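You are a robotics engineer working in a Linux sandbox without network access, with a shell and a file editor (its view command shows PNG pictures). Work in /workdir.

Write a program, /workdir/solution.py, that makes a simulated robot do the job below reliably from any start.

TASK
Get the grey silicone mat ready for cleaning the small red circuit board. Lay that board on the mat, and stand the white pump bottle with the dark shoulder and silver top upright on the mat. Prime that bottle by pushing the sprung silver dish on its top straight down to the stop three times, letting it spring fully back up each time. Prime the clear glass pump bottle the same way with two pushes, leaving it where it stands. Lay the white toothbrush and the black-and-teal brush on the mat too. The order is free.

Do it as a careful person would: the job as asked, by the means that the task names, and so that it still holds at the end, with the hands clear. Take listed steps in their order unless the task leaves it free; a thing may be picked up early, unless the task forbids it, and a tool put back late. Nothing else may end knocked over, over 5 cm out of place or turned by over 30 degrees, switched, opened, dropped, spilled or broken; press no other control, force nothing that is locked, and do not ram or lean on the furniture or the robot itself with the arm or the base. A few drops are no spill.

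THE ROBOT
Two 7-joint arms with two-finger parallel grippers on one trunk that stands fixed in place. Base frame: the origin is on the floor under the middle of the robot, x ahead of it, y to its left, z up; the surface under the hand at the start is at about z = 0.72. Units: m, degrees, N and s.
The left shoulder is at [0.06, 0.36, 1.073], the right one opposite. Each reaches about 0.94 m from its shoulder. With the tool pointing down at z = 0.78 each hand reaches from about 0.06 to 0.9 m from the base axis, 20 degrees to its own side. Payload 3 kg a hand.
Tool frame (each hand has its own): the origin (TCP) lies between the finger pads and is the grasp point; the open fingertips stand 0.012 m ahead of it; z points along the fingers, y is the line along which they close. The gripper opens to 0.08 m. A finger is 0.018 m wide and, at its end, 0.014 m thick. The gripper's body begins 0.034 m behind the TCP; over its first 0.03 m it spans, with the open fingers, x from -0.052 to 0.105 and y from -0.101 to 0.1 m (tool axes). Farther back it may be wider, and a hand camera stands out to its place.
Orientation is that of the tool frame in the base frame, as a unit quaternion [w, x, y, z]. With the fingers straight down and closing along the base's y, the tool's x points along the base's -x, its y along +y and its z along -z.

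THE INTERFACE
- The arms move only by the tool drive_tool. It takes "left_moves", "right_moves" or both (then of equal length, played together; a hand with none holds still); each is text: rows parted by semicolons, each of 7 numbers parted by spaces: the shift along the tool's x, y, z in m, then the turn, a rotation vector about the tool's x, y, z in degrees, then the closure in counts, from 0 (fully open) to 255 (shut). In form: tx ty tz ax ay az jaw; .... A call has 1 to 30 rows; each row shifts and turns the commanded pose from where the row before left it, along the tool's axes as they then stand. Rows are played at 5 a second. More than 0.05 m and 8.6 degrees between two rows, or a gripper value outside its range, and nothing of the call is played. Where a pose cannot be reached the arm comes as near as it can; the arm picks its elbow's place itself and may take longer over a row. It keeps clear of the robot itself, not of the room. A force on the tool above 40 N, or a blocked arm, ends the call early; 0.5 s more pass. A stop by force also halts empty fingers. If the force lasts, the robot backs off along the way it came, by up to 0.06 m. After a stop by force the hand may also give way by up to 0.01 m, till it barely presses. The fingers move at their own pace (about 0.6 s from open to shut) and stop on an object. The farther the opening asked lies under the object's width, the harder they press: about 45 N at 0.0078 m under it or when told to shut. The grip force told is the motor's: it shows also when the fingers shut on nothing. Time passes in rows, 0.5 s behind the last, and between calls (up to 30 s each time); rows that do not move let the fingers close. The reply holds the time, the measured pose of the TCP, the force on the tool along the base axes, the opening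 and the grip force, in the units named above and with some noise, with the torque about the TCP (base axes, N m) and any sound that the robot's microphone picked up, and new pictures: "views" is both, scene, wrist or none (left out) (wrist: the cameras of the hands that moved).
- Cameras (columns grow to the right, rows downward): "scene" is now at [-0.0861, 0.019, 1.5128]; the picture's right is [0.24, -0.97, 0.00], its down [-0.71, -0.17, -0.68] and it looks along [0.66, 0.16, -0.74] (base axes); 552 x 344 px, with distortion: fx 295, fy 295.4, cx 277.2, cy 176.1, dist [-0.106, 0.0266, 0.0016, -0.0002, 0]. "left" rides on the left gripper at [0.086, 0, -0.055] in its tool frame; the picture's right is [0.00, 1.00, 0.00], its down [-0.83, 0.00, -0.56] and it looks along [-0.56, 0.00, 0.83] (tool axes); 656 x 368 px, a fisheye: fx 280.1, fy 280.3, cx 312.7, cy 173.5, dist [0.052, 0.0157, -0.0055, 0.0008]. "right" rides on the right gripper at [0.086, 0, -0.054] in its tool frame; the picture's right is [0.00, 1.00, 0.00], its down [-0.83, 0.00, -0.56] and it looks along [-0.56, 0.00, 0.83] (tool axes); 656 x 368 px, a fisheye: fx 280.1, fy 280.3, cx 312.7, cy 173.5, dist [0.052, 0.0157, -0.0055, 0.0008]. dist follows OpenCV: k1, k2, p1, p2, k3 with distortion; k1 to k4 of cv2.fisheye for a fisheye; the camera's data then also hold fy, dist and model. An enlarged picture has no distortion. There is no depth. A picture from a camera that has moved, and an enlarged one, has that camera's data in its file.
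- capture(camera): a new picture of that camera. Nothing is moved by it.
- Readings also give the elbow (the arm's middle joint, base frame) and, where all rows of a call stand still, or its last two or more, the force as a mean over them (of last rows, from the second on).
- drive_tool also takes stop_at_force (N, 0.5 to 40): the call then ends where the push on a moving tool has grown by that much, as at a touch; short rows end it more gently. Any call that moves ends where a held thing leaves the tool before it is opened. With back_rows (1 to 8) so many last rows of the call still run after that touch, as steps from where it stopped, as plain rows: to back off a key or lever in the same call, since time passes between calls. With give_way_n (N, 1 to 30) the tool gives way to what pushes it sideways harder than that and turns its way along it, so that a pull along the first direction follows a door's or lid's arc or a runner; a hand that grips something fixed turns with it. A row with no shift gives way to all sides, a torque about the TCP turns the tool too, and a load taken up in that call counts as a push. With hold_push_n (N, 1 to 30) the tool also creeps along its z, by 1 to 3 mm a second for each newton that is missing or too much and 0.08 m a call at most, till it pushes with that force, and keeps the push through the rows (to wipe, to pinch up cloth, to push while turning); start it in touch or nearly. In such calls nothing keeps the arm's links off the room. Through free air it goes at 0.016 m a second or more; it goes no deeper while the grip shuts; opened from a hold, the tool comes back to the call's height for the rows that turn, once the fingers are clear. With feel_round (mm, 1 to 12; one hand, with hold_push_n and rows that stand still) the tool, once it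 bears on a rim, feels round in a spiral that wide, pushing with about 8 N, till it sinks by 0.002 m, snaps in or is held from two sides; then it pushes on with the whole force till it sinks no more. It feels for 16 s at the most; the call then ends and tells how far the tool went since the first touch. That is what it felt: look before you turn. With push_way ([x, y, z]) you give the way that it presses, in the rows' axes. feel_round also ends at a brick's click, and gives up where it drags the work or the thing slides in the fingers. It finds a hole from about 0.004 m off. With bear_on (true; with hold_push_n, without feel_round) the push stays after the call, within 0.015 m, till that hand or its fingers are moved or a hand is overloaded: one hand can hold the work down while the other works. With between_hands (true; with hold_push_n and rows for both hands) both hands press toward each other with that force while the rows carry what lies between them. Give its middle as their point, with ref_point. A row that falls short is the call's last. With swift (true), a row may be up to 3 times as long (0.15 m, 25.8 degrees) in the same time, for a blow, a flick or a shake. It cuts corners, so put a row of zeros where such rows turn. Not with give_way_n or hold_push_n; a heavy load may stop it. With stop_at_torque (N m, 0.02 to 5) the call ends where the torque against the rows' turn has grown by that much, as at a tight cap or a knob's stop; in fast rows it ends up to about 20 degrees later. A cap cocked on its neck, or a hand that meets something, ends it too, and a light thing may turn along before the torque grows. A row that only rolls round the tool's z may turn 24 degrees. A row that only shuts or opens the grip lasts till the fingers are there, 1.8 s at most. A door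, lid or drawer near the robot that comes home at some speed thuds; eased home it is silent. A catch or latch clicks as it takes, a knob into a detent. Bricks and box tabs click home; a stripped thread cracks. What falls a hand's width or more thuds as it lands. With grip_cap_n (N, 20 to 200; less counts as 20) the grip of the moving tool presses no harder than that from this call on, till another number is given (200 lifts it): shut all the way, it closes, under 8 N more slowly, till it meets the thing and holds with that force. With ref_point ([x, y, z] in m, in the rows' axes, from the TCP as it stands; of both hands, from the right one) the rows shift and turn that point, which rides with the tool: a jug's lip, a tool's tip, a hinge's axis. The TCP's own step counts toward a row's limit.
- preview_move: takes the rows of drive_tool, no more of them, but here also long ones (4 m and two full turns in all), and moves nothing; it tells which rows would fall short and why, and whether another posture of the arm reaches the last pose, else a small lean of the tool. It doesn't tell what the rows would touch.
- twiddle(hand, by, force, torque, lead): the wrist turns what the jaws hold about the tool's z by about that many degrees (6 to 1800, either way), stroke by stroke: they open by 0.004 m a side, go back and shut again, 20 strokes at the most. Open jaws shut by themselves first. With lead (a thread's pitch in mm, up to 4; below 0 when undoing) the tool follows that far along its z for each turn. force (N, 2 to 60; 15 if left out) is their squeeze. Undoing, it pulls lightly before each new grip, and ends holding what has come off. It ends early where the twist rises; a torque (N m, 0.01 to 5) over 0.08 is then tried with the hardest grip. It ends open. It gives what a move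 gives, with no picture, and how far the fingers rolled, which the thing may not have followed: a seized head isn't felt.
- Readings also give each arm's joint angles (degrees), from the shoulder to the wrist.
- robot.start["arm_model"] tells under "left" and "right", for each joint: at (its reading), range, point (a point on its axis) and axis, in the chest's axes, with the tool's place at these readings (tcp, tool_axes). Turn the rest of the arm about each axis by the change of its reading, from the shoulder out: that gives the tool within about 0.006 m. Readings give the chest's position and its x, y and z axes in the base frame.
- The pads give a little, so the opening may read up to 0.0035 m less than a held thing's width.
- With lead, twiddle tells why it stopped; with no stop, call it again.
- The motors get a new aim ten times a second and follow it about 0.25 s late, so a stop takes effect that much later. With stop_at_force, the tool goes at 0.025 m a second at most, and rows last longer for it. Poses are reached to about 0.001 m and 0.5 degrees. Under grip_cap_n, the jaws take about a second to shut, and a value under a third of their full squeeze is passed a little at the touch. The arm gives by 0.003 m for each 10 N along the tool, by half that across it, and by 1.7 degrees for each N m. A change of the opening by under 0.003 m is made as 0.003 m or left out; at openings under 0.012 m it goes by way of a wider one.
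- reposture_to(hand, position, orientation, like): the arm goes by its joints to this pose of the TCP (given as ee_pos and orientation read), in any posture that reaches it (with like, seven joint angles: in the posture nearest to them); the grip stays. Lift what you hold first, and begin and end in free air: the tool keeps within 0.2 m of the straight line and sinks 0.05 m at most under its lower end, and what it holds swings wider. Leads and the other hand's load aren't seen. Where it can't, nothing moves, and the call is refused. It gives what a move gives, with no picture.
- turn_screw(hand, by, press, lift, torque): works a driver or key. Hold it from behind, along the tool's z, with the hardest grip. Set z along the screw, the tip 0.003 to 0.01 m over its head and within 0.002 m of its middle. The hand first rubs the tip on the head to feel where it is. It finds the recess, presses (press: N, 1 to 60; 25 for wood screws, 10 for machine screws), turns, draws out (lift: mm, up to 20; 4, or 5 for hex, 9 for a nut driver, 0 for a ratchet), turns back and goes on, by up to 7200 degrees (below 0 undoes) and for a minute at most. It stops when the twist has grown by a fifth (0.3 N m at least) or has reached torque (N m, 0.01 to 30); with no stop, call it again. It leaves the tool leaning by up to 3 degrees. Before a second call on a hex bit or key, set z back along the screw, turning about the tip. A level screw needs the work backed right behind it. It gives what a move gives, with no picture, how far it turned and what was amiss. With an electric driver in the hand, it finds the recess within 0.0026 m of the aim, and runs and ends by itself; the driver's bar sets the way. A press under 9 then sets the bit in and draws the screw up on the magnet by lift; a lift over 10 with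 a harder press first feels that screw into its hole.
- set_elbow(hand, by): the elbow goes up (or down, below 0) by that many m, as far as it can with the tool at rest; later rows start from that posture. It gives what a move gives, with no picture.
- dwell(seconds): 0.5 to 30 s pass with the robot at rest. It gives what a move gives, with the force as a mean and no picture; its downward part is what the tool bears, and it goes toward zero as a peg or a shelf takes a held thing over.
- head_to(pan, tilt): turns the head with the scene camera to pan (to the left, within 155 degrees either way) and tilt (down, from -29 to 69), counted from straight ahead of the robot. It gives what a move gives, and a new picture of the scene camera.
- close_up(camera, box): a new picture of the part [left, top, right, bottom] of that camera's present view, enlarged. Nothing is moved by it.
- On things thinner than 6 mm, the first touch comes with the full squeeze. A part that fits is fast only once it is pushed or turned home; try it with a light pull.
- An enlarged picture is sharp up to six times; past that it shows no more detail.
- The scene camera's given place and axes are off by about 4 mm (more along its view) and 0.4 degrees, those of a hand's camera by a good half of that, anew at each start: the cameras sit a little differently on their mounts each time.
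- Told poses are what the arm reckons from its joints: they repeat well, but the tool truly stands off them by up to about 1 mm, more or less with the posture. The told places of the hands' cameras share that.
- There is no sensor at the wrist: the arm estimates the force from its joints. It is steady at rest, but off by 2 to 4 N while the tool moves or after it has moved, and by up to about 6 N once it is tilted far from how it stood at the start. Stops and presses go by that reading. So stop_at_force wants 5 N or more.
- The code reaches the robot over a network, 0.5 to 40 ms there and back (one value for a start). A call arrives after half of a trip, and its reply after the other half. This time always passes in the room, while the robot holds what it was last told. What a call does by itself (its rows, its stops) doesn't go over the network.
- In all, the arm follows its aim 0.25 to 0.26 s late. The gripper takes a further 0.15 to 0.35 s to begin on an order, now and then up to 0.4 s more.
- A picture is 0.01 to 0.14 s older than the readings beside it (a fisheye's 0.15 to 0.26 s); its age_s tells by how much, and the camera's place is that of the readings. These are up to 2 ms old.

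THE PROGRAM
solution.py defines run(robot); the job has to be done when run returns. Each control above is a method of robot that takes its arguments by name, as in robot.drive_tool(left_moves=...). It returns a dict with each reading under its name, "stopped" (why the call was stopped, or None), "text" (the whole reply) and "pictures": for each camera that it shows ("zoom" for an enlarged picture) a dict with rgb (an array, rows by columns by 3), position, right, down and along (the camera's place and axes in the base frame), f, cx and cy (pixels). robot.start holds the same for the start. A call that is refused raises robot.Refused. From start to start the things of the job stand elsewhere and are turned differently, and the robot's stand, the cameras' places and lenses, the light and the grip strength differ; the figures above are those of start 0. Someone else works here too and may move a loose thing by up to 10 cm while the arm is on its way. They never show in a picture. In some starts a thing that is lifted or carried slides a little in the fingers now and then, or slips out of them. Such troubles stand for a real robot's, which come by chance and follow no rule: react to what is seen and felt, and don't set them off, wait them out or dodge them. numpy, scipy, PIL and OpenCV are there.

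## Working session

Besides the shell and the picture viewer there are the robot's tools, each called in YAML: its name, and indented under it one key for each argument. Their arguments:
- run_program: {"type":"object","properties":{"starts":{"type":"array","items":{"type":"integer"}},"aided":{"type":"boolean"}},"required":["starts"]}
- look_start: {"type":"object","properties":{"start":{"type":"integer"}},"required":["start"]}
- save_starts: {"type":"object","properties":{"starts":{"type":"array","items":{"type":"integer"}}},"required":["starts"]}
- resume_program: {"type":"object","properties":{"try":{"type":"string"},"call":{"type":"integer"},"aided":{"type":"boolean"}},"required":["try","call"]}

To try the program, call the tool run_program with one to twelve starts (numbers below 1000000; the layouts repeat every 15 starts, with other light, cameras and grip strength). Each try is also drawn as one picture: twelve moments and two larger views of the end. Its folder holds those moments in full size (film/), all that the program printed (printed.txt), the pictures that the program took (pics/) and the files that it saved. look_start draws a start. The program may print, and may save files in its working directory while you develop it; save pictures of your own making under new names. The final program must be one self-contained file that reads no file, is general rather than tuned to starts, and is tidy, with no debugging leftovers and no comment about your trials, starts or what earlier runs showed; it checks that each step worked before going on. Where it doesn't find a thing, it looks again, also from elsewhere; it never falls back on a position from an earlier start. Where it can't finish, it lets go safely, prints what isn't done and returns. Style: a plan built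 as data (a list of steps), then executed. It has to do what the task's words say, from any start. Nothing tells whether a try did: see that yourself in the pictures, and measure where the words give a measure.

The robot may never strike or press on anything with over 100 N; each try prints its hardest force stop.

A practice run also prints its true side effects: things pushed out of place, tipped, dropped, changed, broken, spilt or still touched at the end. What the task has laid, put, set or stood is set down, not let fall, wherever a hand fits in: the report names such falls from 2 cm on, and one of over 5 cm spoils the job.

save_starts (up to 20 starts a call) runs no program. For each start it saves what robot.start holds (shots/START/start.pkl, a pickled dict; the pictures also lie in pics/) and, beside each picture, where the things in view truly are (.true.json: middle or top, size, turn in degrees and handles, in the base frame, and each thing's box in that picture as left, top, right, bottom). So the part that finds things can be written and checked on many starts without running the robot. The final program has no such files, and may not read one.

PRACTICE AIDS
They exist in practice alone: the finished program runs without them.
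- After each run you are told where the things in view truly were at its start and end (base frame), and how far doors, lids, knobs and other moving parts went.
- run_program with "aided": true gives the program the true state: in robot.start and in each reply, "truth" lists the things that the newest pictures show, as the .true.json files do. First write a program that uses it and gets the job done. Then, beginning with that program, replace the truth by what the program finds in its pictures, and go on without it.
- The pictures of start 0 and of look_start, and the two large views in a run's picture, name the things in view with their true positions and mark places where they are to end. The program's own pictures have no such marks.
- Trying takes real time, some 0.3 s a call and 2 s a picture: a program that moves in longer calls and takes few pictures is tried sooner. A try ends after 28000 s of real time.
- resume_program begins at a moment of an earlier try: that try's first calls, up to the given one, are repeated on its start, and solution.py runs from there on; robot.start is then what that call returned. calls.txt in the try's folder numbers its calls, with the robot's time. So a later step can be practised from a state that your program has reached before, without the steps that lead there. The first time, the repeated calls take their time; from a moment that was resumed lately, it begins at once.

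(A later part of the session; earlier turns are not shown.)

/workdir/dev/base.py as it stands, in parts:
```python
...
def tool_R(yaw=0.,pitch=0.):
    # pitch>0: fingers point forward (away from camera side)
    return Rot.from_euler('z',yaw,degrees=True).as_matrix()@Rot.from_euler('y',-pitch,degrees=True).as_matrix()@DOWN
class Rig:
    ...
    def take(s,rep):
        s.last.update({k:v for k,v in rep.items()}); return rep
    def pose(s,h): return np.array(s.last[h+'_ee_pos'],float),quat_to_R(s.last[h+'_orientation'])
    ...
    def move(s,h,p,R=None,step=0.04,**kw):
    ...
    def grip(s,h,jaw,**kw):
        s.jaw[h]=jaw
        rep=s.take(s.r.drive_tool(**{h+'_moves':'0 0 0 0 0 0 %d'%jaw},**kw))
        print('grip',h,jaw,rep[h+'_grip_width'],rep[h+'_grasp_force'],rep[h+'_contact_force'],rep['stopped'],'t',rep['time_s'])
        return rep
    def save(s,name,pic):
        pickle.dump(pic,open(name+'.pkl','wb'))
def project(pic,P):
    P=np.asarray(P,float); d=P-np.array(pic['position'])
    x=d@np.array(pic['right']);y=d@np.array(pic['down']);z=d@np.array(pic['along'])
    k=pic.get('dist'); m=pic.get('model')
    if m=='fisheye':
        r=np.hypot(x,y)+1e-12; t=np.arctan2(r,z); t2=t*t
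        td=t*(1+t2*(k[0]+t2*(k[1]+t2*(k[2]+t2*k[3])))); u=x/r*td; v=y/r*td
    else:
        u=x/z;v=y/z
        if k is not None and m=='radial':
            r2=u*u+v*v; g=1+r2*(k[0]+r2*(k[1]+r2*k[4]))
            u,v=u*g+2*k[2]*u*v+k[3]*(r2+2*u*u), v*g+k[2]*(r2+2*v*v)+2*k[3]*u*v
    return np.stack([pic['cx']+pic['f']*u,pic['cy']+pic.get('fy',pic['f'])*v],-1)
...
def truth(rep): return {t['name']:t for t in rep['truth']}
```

View /workdir/runs/002_start0/film.png

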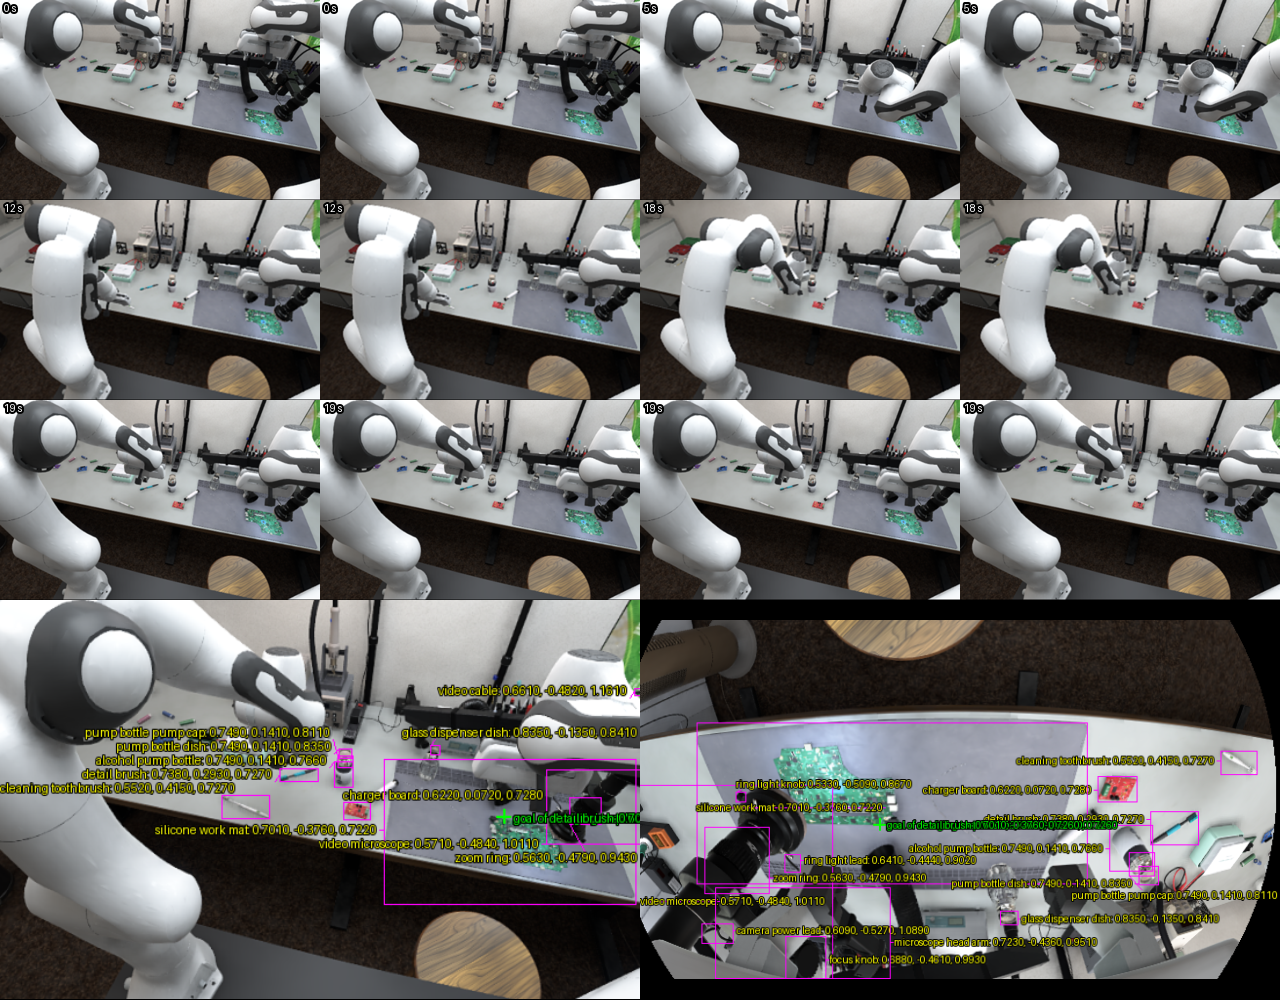

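```bash
cd /workdir; cat > dev/mont.py <<'EOF'
import sys
from PIL import Image, ImageDraw
def mont(files,out,cols=3,w=None,label=True):
    ims=[Image.open(f).convert('RGB') if isinstance(f,str) else f for f in files]
    if w: ims=[i.resize((w,int(i.size[1]*w/i.size[0])),Image.LANCZOS) for i in ims]
    W=max(i.size[0] for i in ims)
    rows=[ims[k:k+cols] for k in range(0,len(ims),cols)]
    M=Image.new('RGB',(W*cols,sum(max(i.size[1] for i in r) for r in rows)))
    y=0;k=0
    for r in rows:
        for j,i in enumerate(r):
            M.paste(i,(j*W,y))
            if label and isinstance(files[k],str): ImageDraw.Draw(M).text((j*W+3,y+3),'/'.join(files[k].split('/')[-3::2]),fill=(255,255,0))
            k+=1
        y+=max(i.size[1] for i in r)
    M.save(out)
if __name__=='__main__':
    mont(sys.argv[4:],sys.argv[1],int(sys.argv[2]),int(sys.argv[3]) or None)
EOF
P=runs/002_start0/pics; python3 dev/mont.py /tmp/a.png 3 560 $P/013_zoom.png $P/015_zoom.png $P/020_zoom.png $P/023_zoom.png $P/027_zoom.png $P/030_zoom.png $P/007_zoom.png $P/003_zoom.png $P/002_zoom.png; python3 dev/mont.py /tmp/b.png 2 0 $P/011_right.png $P/016_right.png $P/024_left.png $P/031_left.png
```

```text
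(no output)
```

View /tmp/a.png

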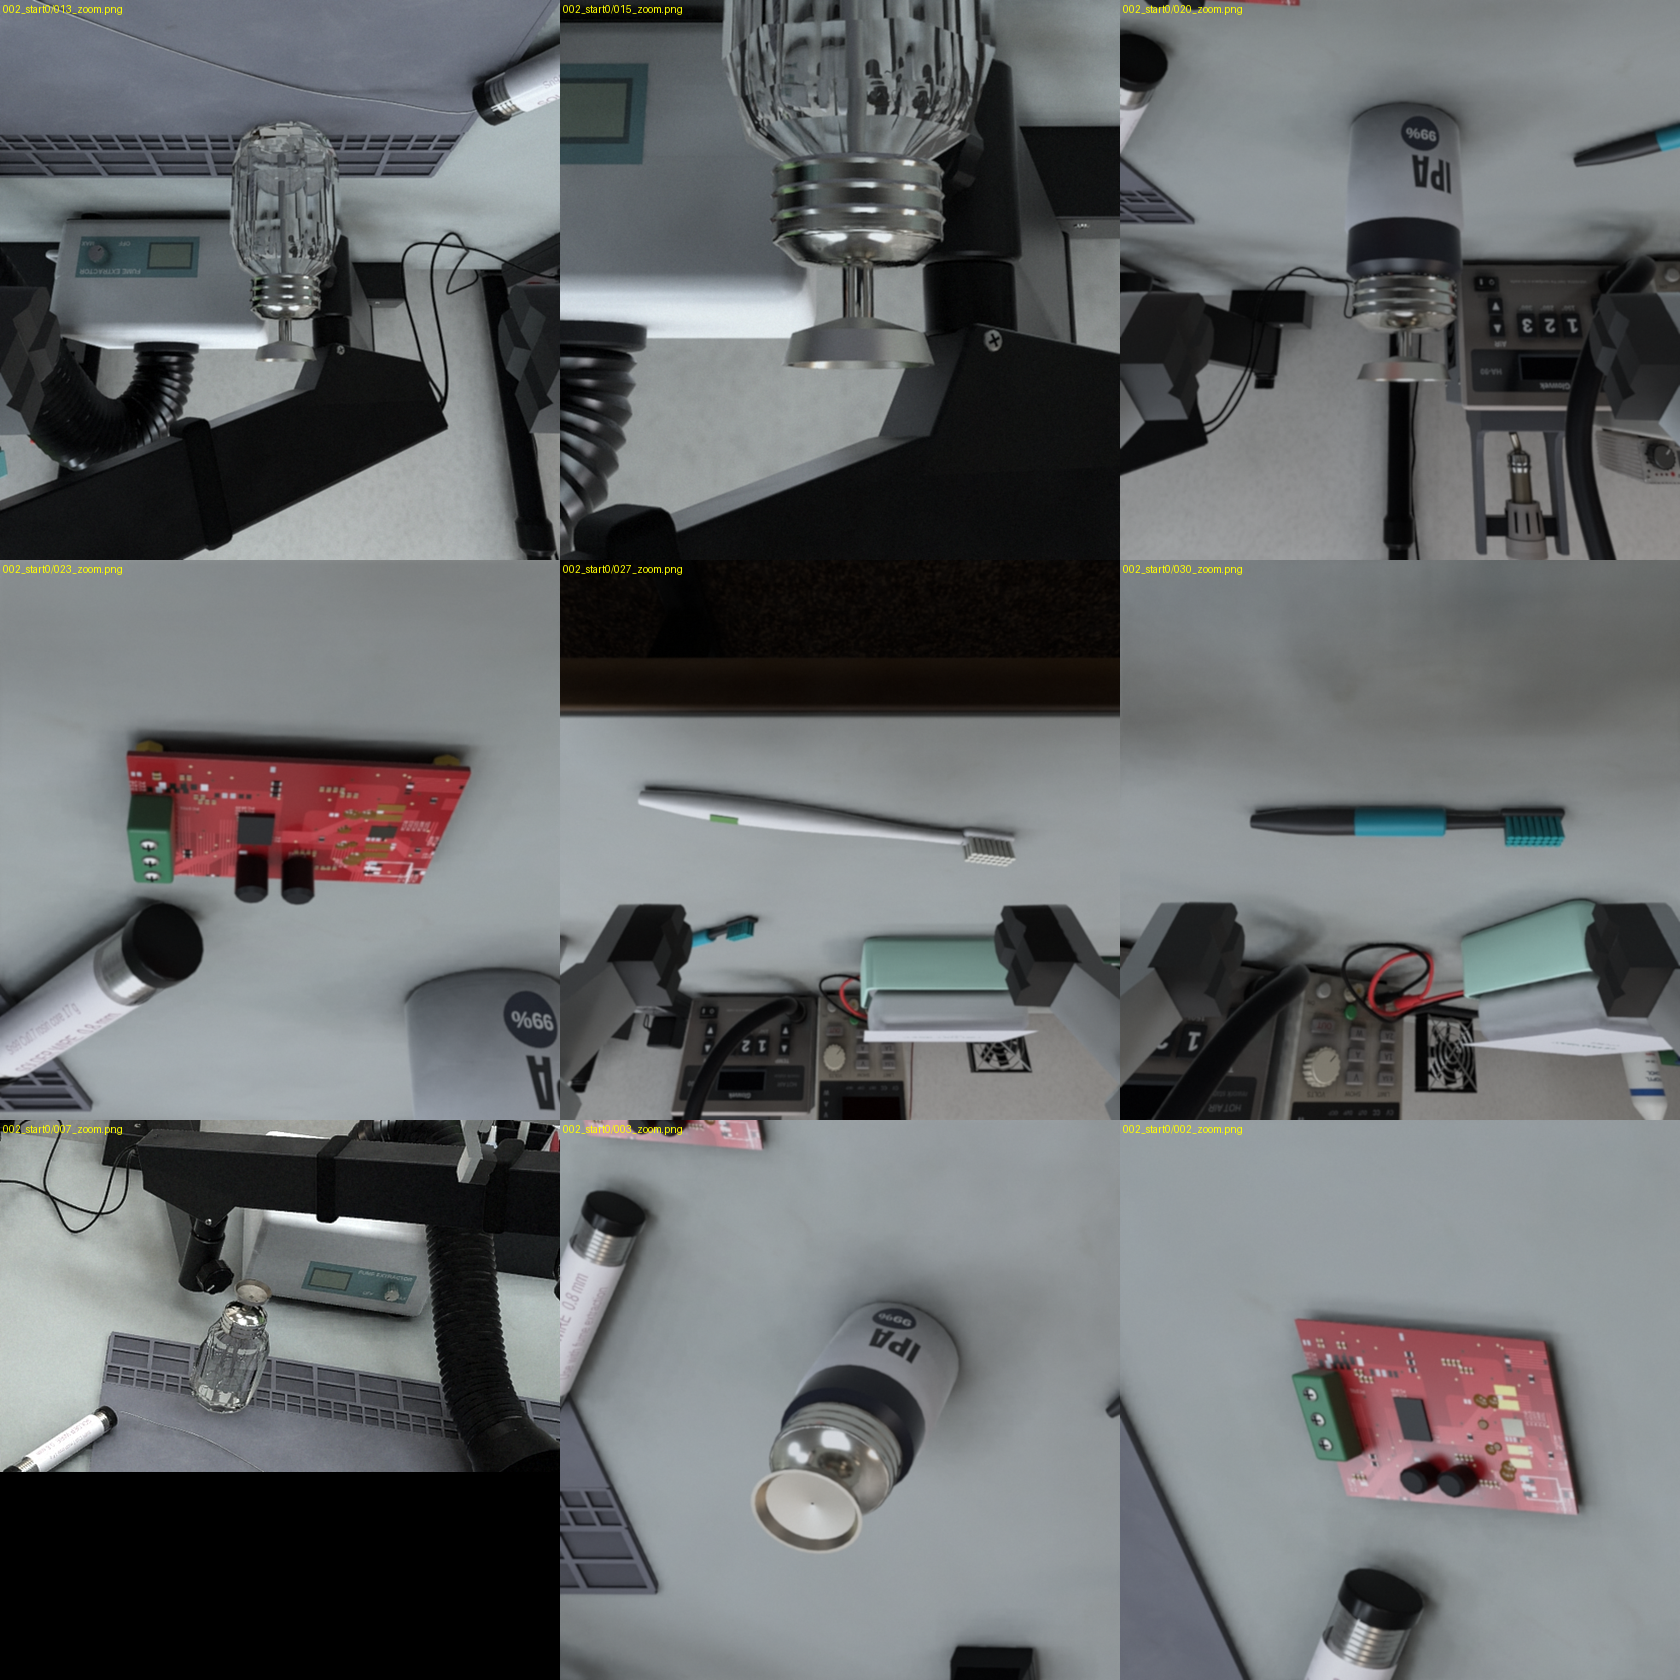

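View /tmp/b.png

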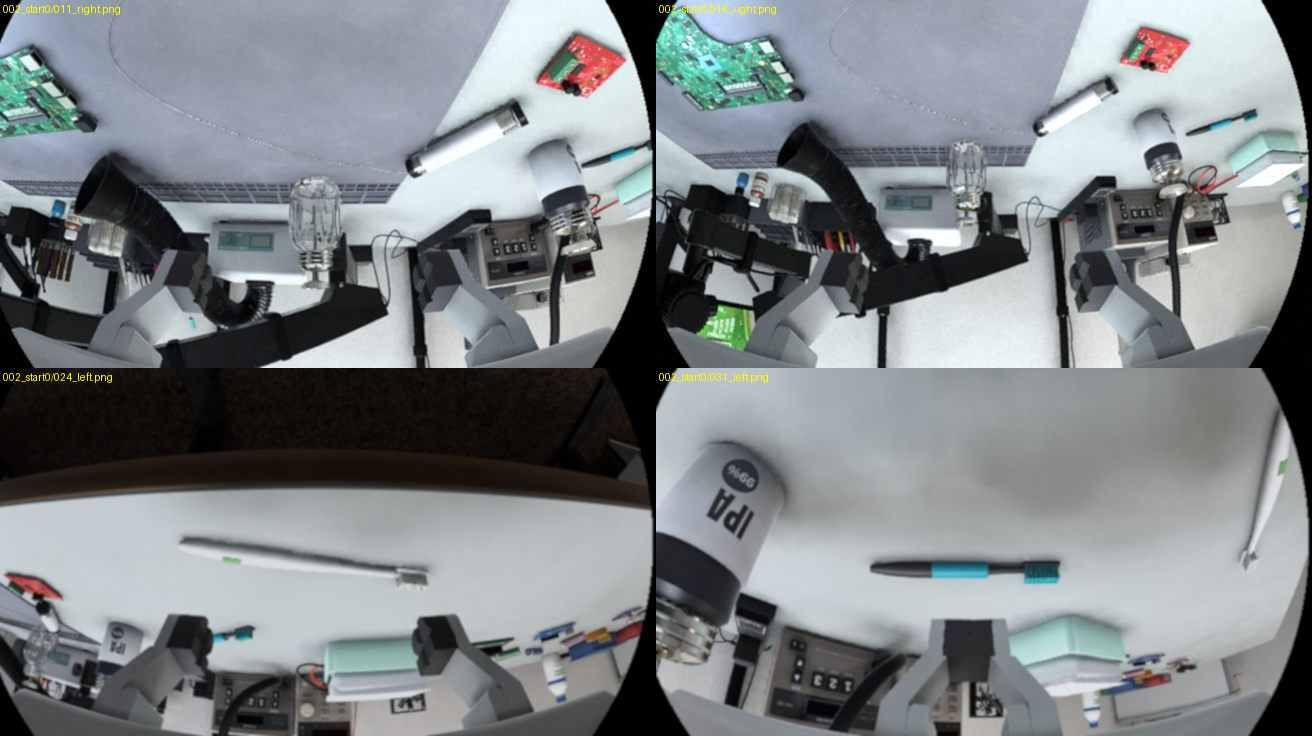

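```bash
cd /workdir; cat > dev/data.py <<'EOF'
import json, glob, pickle, numpy as np, cv2, os
from PIL import Image
def load(path):
    p=json.load(open(path[:-4]+'.json')); p['rgb']=np.array(Image.open(path).convert('RGB'))
    for k in ('position','right','down','along'): p[k]=np.array(p[k],float)
    return p
def shot_truth(s):
    T={}
    for c in ['scene','left','right']:
        for t in json.load(open(f'/workdir/shots/{s}/pics/000_{c}.true.json'))['things']: T[t['name']]=t
    return T
EOF
cat > /tmp/carve.py <<'EOF'
import sys; sys.path.insert(0,'/workdir/dev')
from base import *; from data import *
views=[]
for s in range(15):
    T=shot_truth(s); M=np.array(T['silicone work mat']['centre']); M[2]=0
    for n in ['microscope boom','microscope boom link','solder wire','air hose','glass dispenser pump cap']:
        if n in T and s in (3,9,12):
            t=dict(T[n]); print(s,n,{k:(np.round(np.array(v)-M,3).tolist() if k in('centre','corners','handles','pivot') else v) for k,v in t.items() if k!='name'})
    for c in ['scene','left','right']:
        p=load(f'/workdir/shots/{s}/pics/000_{c}.png'); p['position']=p['position']-M; p['kind']=c; views.append(p)
M=np.array([0.701,-0.376,0])
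for f in ['011_right','016_right','017_right','018_left','021_left','024_left','028_left','033_left']:
    p=load(f'/workdir/runs/002_start0/pics/{f}.png'); p['position']=p['position']-M; p['kind']='w'; views.append(p)
# mosaic
xs=np.arange(0.35,-0.3,-0.001); ys=np.arange(1.1,-0.2,-0.001)
G=np.stack(np.broadcast_arrays(xs[:,None],ys[None],0.722),-1)
st=[]
for p in views:
    if p['kind']=='scene': continue
    uv=project(p,G).astype(np.float32); im=cv2.remap(p['rgb'],uv[...,0],uv[...,1],cv2.INTER_LINEAR).astype(np.float32)
    ok=(uv[...,0]>30)&(uv[...,0]<620)&(uv[...,1]>2)&(uv[...,1]<240)&((G-p['position'])@p['along']>0)
    im[~ok]=np.nan; st.append(im.astype(np.float16))
st=np.stack(st); mos=np.zeros(st.shape[1:],np.uint8)
import warnings; warnings.simplefilter('ignore')
for i in range(0,len(xs),50): mos[i:i+50]=np.nan_to_num(np.nanmedian(st[:,i:i+50].astype(np.float32),0))
del st
def grid(im,sc):
    for x in np.arange(-0.3,0.36,0.1):
        r=int((0.35-x)/sc); cv2.line(im,(0,r),(im.shape[1],r),(255,255,0),1); cv2.putText(im,'%.1f'%x,(2,r-2),0,0.4,(255,0,0),1)
    for y in np.arange(-0.2,1.1,0.1):
        c=int((1.1-y)/sc); cv2.line(im,(c,0),(c,im.shape[0]),(255,255,0),1); cv2.putText(im,'%.1f'%y,(c+2,12),0,0.4,(255,0,0),1)
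grid(mos,0.001)
xs=np.arange(0.35,-0.3,-0.005); ys=np.arange(1.1,-0.2,-0.005); zs=np.arange(0.73,1.25,0.01)
H=np.zeros((len(xs),len(ys))); L=np.zeros_like(H)
for z in zs:
    G=np.stack(np.broadcast_arrays(xs[:,None],ys[None],z),-1); seen=np.zeros_like(H); light=np.zeros_like(H)
    for p in views:
        g=p.setdefault('g',cv2.erode(p['rgb'].mean(2).astype(np.float32),np.ones((3,3))))
        uv=project(p,G).astype(np.float32); v=cv2.remap(g,uv[...,0],uv[...,1],cv2.INTER_LINEAR)
        h,w=g.shape
        if p['kind']=='scene': ok=(uv[...,0]>2)&(uv[...,0]<w-2)&(uv[...,1]>2)&(uv[...,1]<h-2); continue
        else: ok=(uv[...,0]>30)&(uv[...,0]<620)&(uv[...,1]>2)&((uv[...,1]<240)|((uv[...,0]>220)&(uv[...,0]<405)&(uv[...,1]<355)))
        ok&=((G-p['position'])@p['along']>0.02)
        seen+=ok; light+=ok&(v>90)
    occ=(seen>=6)&(light<=0.08*seen)
    H[occ]=z
im=cv2.applyColorMap(np.uint8(np.clip((H-0.72)/0.4,0,1)*255),cv2.COLORMAP_JET)[...,::-1].copy(); im[H==0]=0
im=cv2.resize(im,None,fx=5,fy=5,interpolation=cv2.INTER_NEAREST); grid(im,0.001)
for i in range(0,len(xs),8):
    for j in range(0,len(ys),8):
        if H[i,j]>0: cv2.putText(im,'%d'%round((H[i,j]-0.72)*100),(j*5-8,i*5+4),0,0.35,(255,255,255),1)
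Image.fromarray(np.vstack([mos,im[:mos.shape[0],:mos.shape[1]]])).save('/tmp/a.png')
EOF
python3 /tmp/carve.py
```

```text
3 microscope boom {'centre': [0.21, 0.154, 0.92], 'handles': [[0.149, 0.02, 0.966]], 'moves': 'turns', 'axis': [-0.91, 0.41, 0.0], 'pivot': [0.264, 0.276, 0.845], 'now': 0.0, 'shut_open': [-4.0, 18.0], 'box': [41, 236, 395, 341]}
3 microscope boom link {'centre': [0.124, -0.011, 0.95], 'moves': 'turns', 'axis': [-0.91, 0.41, 0.0], 'pivot': [0.13, -0.022, 0.958], 'now': -0.0, 'shut_open': [-18.0, 4.0], 'box': [90, 235, 135, 275]}
3 solder wire {'centre': [-0.001, 0.189, 0.725], 'corners': [[0.076, 0.274, 0.726], [0.068, 0.341, 0.734], [-0.13, 0.16, 0.724], [-0.069, 0.1, 0.724]], 'top_z': 0.735, 'box': [214, -5, 385, 139]}
3 glass dispenser pump cap {'centre': [0.134, 0.241, 0.817], 'size': [0.037, 0.037, 0.021], 'yaw': -110.0, 'tilt': 0, 'foot_top_z': [0.807, 0.828], 'box': [309, 186, 335, 210]}
9 air hose {'centre': [0.301, 0.675, 0.986], 'corners': [[0.474, 0.648, 1.133], [0.474, 0.648, 1.133], [0.205, 0.699, 0.763], [0.192, 0.647, 0.829]], 'top_z': 1.211, 'box': [526, 223, 589, 327]}
12 microscope boom {'centre': [0.21, 0.154, 0.92], 'handles': [[0.149, 0.021, 0.966]], 'moves': 'turns', 'axis': [-0.91, 0.41, 0.0], 'pivot': [0.264, 0.276, 0.845], 'now': 0.0, 'shut_open': [-4.0, 18.0], 'box': [140, 272, 448, 371]}
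12 microscope boom link {'centre': [0.125, -0.011, 0.95], 'moves': 'turns', 'axis': [-0.91, 0.41, 0.0], 'pivot': [0.13, -0.022, 0.958], 'now': -0.0, 'shut_open': [-18.0, 4.0], 'box': [174, 288, 213, 322]}
```

View /tmp/a.png

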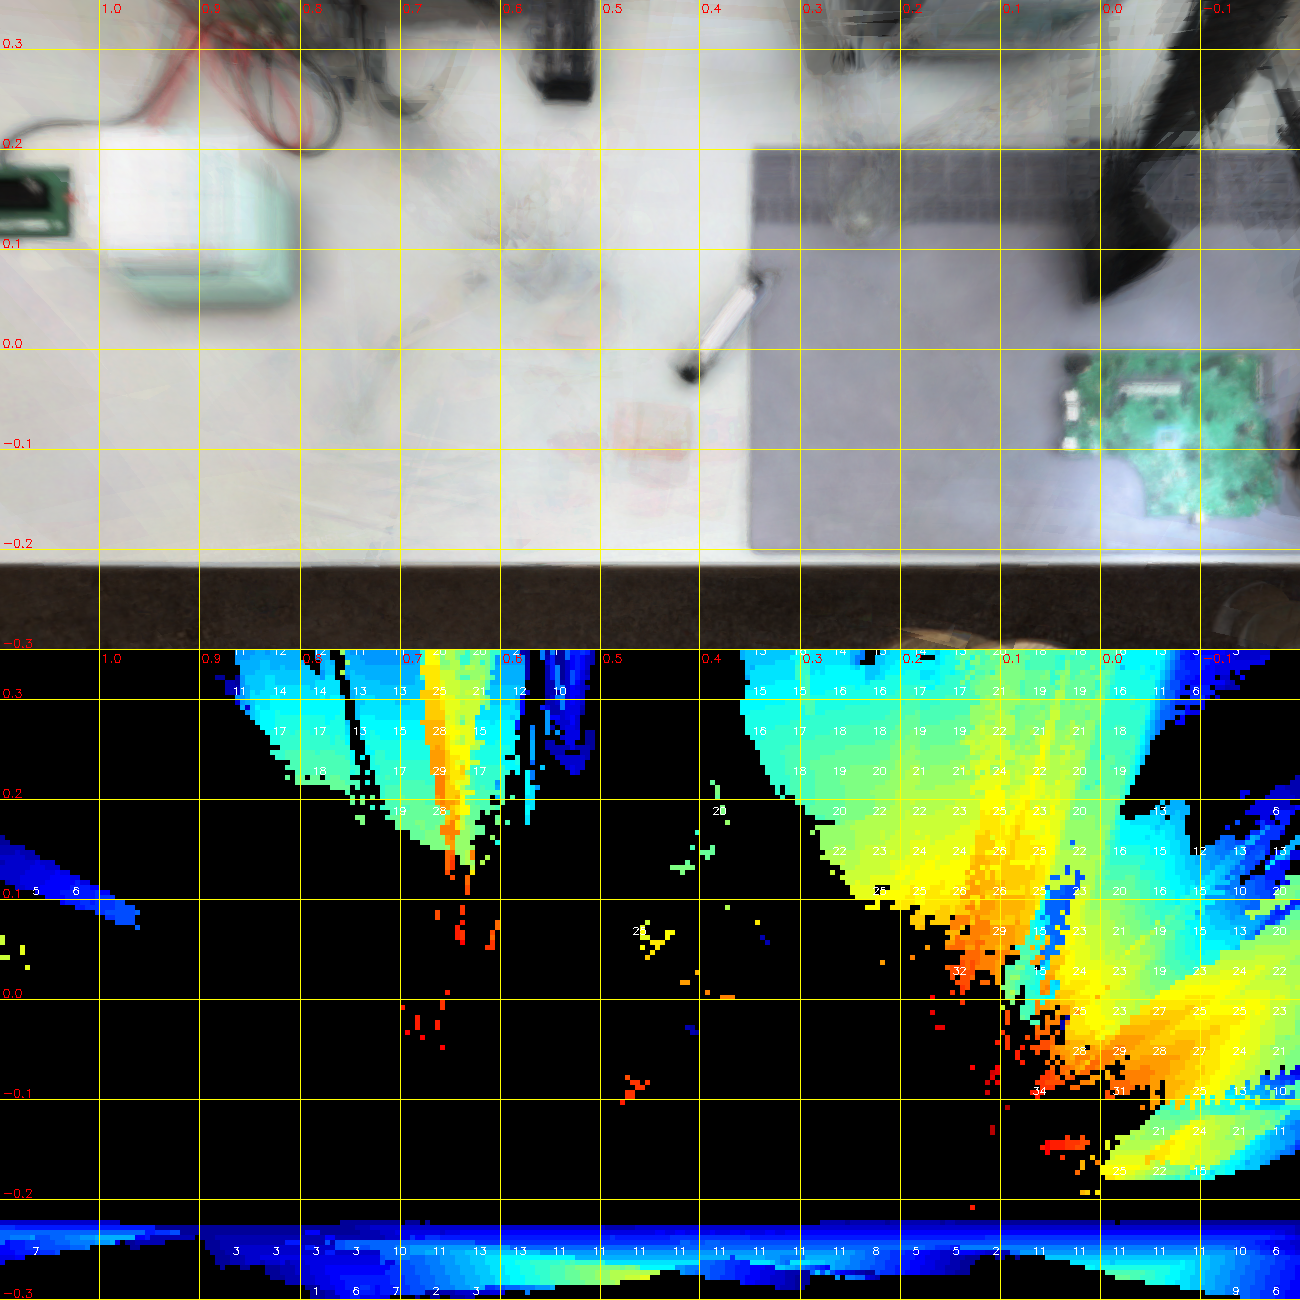

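```bash
cd /workdir; cat > /tmp/ov.py <<'EOF'
import sys; sys.path.insert(0,'/workdir/dev')
from base import *; from data import *; from mont import mont
# capsule: (x0,y0,h0),(x1,y1,h1),radius
EQ=[((0.275,0.30,0.18),(0.12,-0.045,0.29),0.025),
((0.03,0.025,0.11),(0.30,0.05,0.20),0.04),
((-0.135,-0.11,0.53),(0.02,-0.09,0.45),0.07),
((0.02,-0.06,0.30),(0.12,0.0,0.29),0.04),
((0.21,0.68,0.2),(0.24,0.65,0.3),0.035),((0.24,0.65,0.3),(0.45,0.65,0.5),0.03),
((0.37,0.66,0.2),(0.37,0.87,0.2),0.08),
((0.10,0.85,0.06),(0.10,0.92,0.06),0.06),
((0.28,0.54,0.04),(0.5,0.54,0.04),0.03)]
out=[]
def ov(path,M,sc=1.4):
    p=load(path); im=cv2.resize(p['rgb'],None,fx=sc,fy=sc,interpolation=cv2.INTER_CUBIC)
    im=np.uint8(255*(im/255.)**0.6)
    for k,(a,b,r) in enumerate(EQ):
        a=np.array(a);b=np.array(b); d=(b-a)[:2]; t0=np.arctan2(d[1],d[0])
        t=np.linspace(np.pi/2,3*np.pi/2,9)+t0
        ring=np.stack([np.cos(t),np.sin(t),0*t],1)*r
        P=np.vstack([a+ring,b-ring]); P=np.vstack([np.linspace(P[i],P[(i+1)%len(P)],6) for i in range(len(P))])+[M[0],M[1],0.72]
        ok=(P-p['position'])@p['along']>0.03
        if not ok.all(): continue
        uv=(project(p,P)+.5)*sc
        cv2.polylines(im,[np.int32(uv)],True,[(255,0,0),(0,255,0),(0,128,255),(255,255,0),(255,0,255),(255,0,255),(0,255,255),(255,128,0),(128,255,0)][k],1,cv2.LINE_AA)
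    out.append(Image.fromarray(im))
M=[0.701,-0.376]
for f in ['011_right','016_right','018_left','028_left','000_right','000_left']: ov(f'/workdir/runs/002_start0/pics/{f}.png',M)
ov('/workdir/shots/13/pics/000_scene.png',[0.651,-0.426],1.66); ov('/workdir/shots/9/pics/000_scene.png',[0.451,-0.626],1.66)
mont(out,'/tmp/a.png',2)
EOF
python3 /tmp/ov.py
```

```text
(no output)
```

View /tmp/a.png

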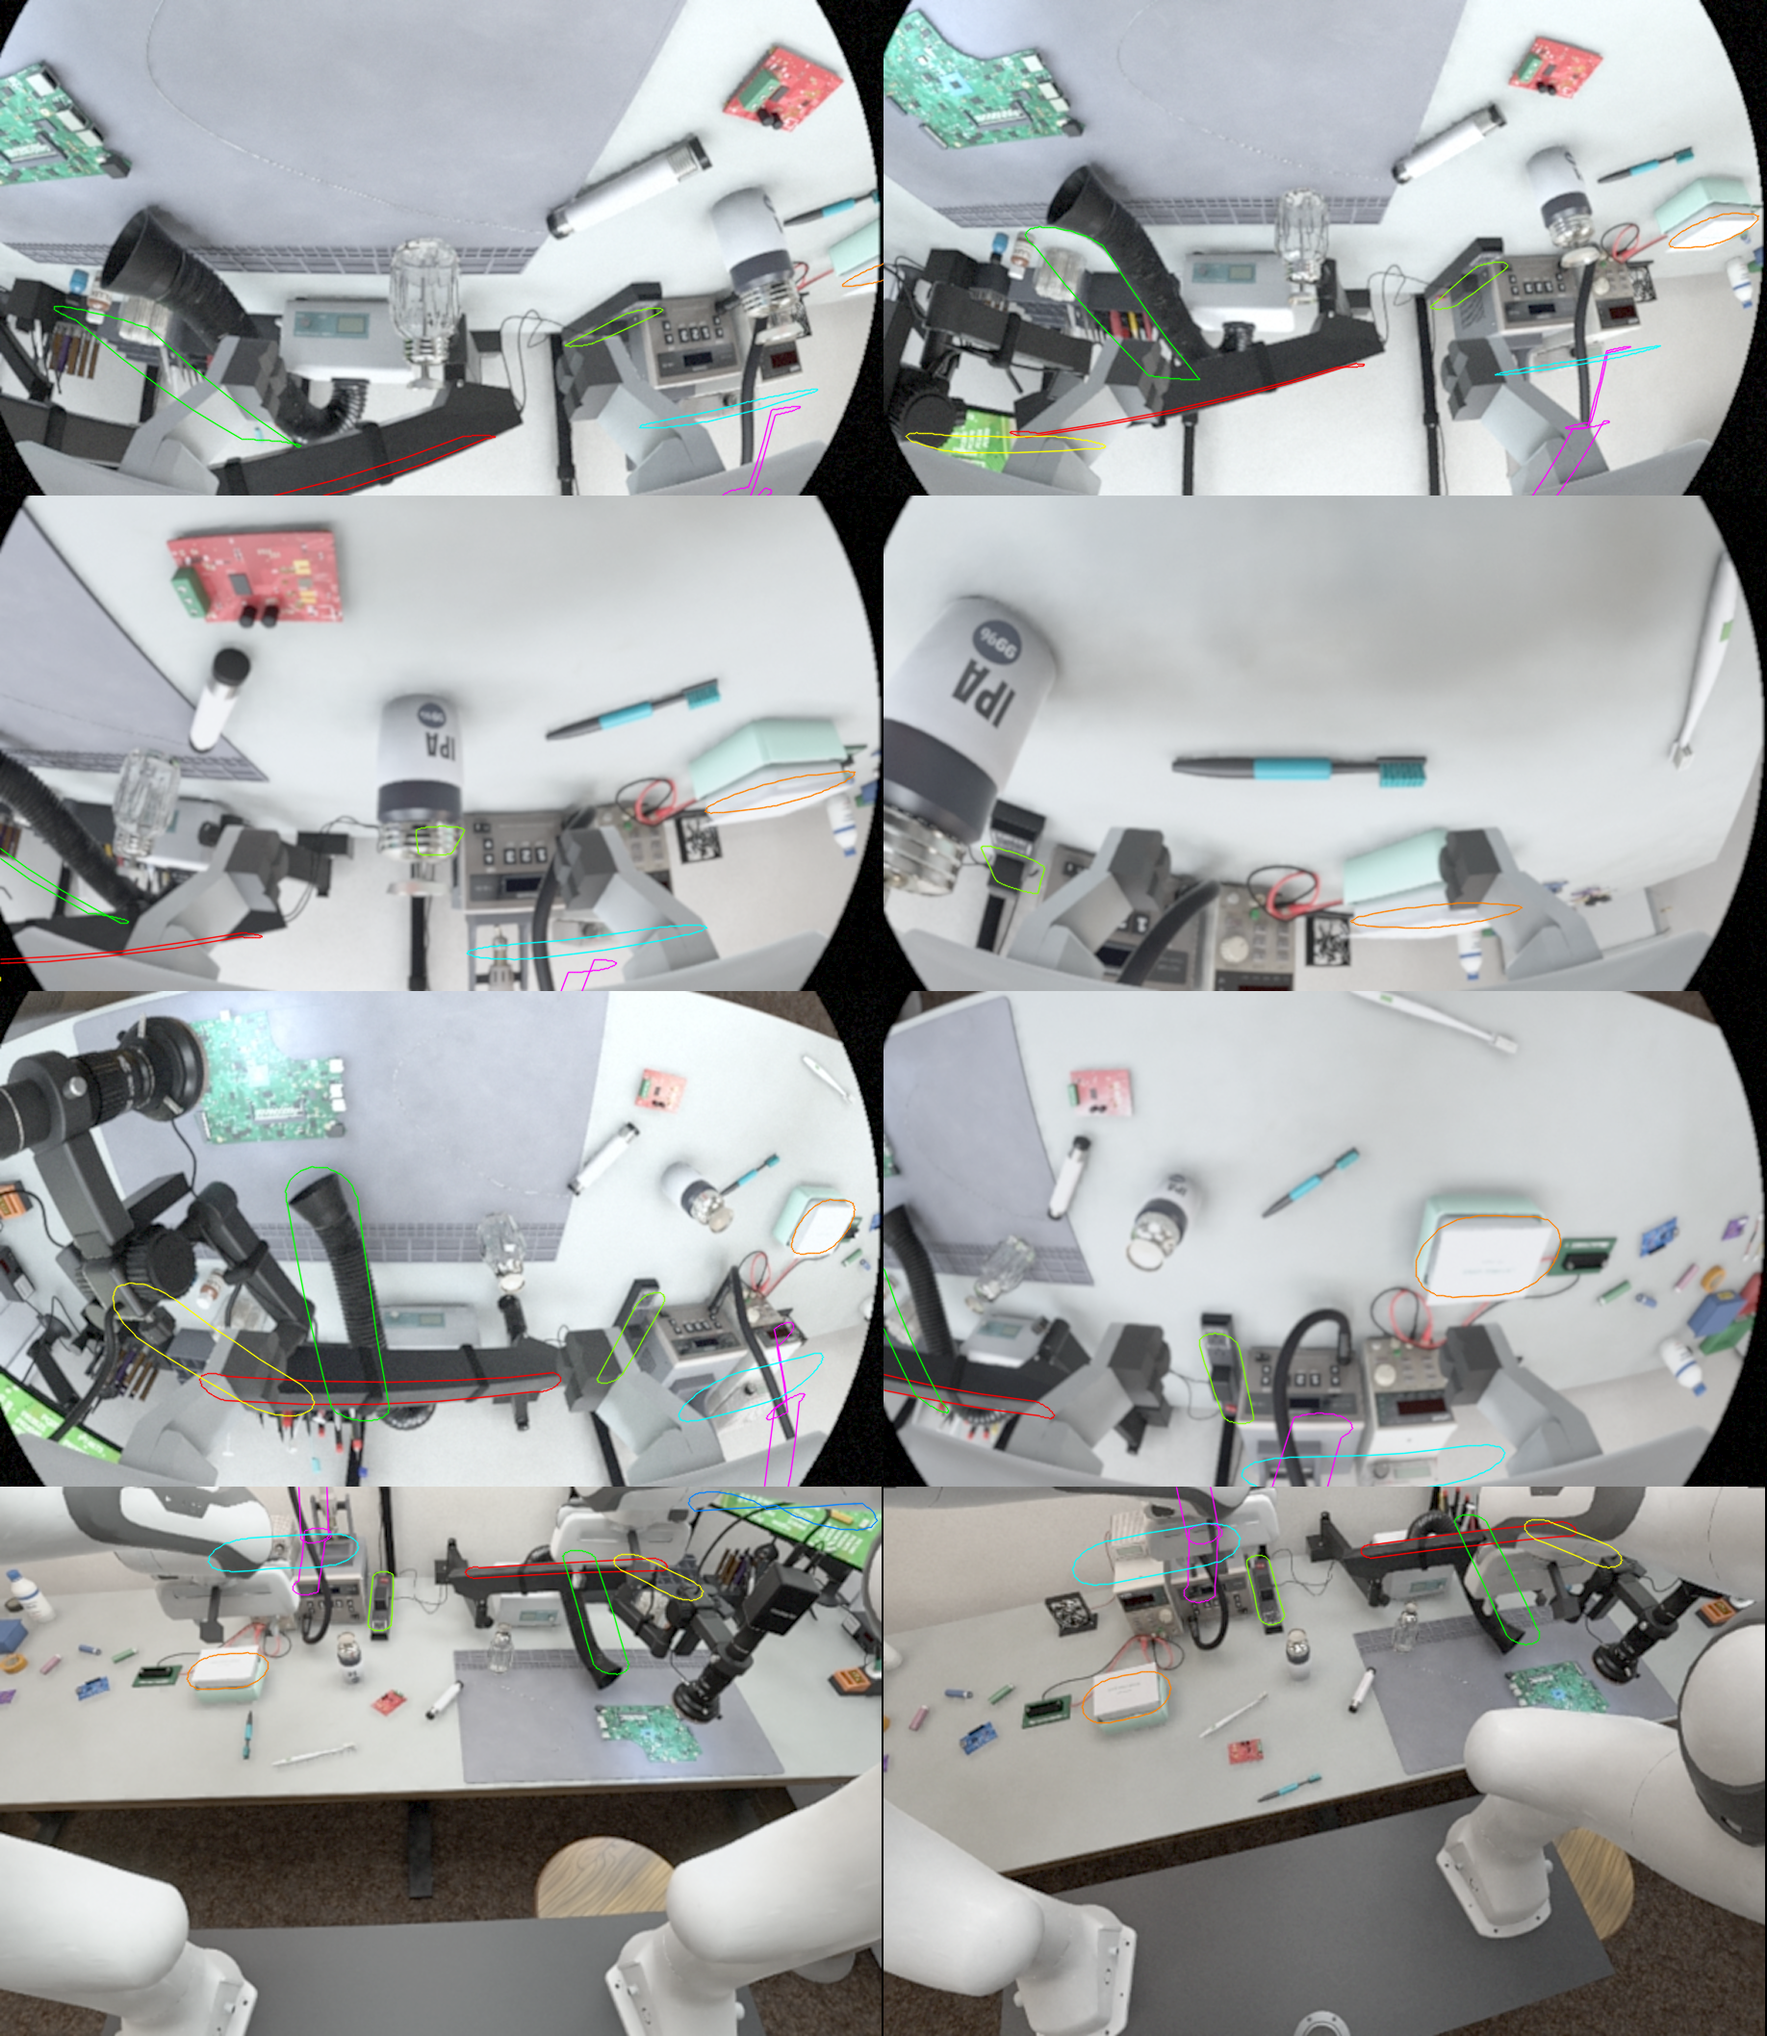

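```bash
cd /workdir; cat dev/base.py > solution.py; cat >> solution.py <<'EOF'
def show(g,h,names,rep=None):
    rep=g.r.capture(camera=h); T=truth(rep)
    print('   TRUE',[(n,T[n]['centre'],T[n].get('yaw'),T[n].get('tilt'),T[n].get('now')) for n in names if n in T])
def curve(g,h,xy,R,z0,dish):
    for k in range(20):
        z=z0-0.001*k
        rows=['%.5f %.5f %.5f 0 0 0 255'%tuple(R.T@[0,0,-0.001])]+['0 0 0 0 0 0 255']*3
        rep=g.take(g.r.drive_tool(**{h+'_moves':';'.join(rows)}))
        T=truth(g.r.capture(camera=h))
        print('  k',k,rep[h+'_ee_pos'],rep[h+'_contact_force'],T.get(dish,{}).get('now'),rep['stopped'])
        if rep[h+'_contact_force'][2]>26: break
def run(robot):
    g=Rig(robot); T=truth(robot.start)
    # glass, tilted
    G=np.array([0.835,-0.135,0.845]); R=tool_R(-5,22)
    tip=R@np.array([0.009,0,0.012])
    g.move('right',[0.6,-0.15,1.0],R); g.grip('right',255)
    g.move('right',G-tip+[0,0,0.05],R,views='both')
    g.move('right',G-tip+[0,0,0.003],R,views='both')
    curve(g,'right',G,R,0.85,'glass dispenser dish')
    g.move('right',G-tip+[0,0,0.01],R)
    for f in (6,15,25):
        rep=g.move('right',G-tip+[0,0,-0.025],R,step=0.005,stop_at_force=f); print(rep['text'][:300]); show(g,'right',['glass dispenser dish'])
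        g.move('right',G-tip+[0,0,0.01],R)
    g.move('right',G-tip+[0,0,0.05],R); g.move('right',[0.6,-0.15,1.0],R); g.move('right',[0.34,-0.4,1.12],tool_R(0,0))
    # white bottle
    B=np.array([0.749,0.141,0.72]); R=tool_R(-20,0); h='left'
    g.move(h,B+[0,0,0.2],R,views='wrist'); g.grip(h,255)
    g.move(h,B+[0,0,0.136],R,views='wrist')
    curve(g,h,B,R,0.85,'pump bottle dish')
    g.move(h,B+[0,0,0.16],R); g.grip(h,0)
    g.move(h,B+[0,0,0.092],R,step=0.01,stop_at_force=8,views='wrist'); show(g,h,['pump bottle dish','alcohol pump bottle'])
    g.grip(h,255,views='wrist')
    g.move(h,B+[0,0,0.135],R,step=0.01,views='both'); show(g,h,['pump bottle dish','alcohol pump bottle'])
    P=np.array([0.701-0.02,-0.376+0.29,0.72])
    g.move(h,P+[0,0,0.135],R,step=0.02,views='both'); show(g,h,['pump bottle dish','alcohol pump bottle'])
    g.move(h,P+[0,0,0.08],R,step=0.003,stop_at_force=6); show(g,h,['pump bottle dish','alcohol pump bottle'])
    g.grip(h,0); g.move(h,P+[0,0,0.2],R); show(g,h,['pump bottle dish','alcohol pump bottle'])
    for n,place,off in [('charger board',[-0.16,0.19],0),('cleaning toothbrush',[-0.175,0.25],0),('detail brush',[-0.13,0.27],0)]:
        t=T[n]; yaw=(t['yaw']+100)%180-100; yaw=yaw if yaw<60 else yaw-180
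        R=tool_R(yaw,0); C=np.array([*t['centre'][:2],0.72])
        g.move(h,C+[0,0,0.2],R,views='wrist'); g.grip(h,20 if 'board' in n else 130)
        g.move(h,C+[0,0,0.04],R,views='wrist')
        g.move(h,C+[0,0,0.005],R,step=0.004,stop_at_force=6)
        p=g.pose(h)[0]; g.move(h,p+[0,0,0.002],R,views='wrist')
        g.grip(h,255,views='wrist'); show(g,h,[n])
        g.move(h,C+[0,0,0.05],R,views='wrist'); show(g,h,[n])
        g.move(h,C+[0,0,0.12],R)
        P=np.array([0.701+place[0],-0.376+place[1],0.72]); R=tool_R(-90,0)
        g.move(h,P+[-0.03,0,0.12],R)
        P[0]+=0
        if n=='detail brush': R=tool_R(-90,0); P[0]=0.701-0.14; P[1]=-0.376+0.28
        if n=='charger board': P[:2]=[0.701-0.14,-0.376+0.16]
        if n=='cleaning toothbrush': P[:2]=[0.701-0.185,-0.376+0.24]
        if n=='detail brush': P[0]=0.701-0.155
        g.move(h,P+[0,0,0.03],R,stop_at_force=10)
        g.move(h,P+[0,0,0.005],R,step=0.003,stop_at_force=6); show(g,h,[n])
        g.grip(h,60 if 'board' in n else 180); g.move(h,P+[0,0,0.2],R,views='both'); show(g,h,[n])
EOF
```

```text
(no output)
```

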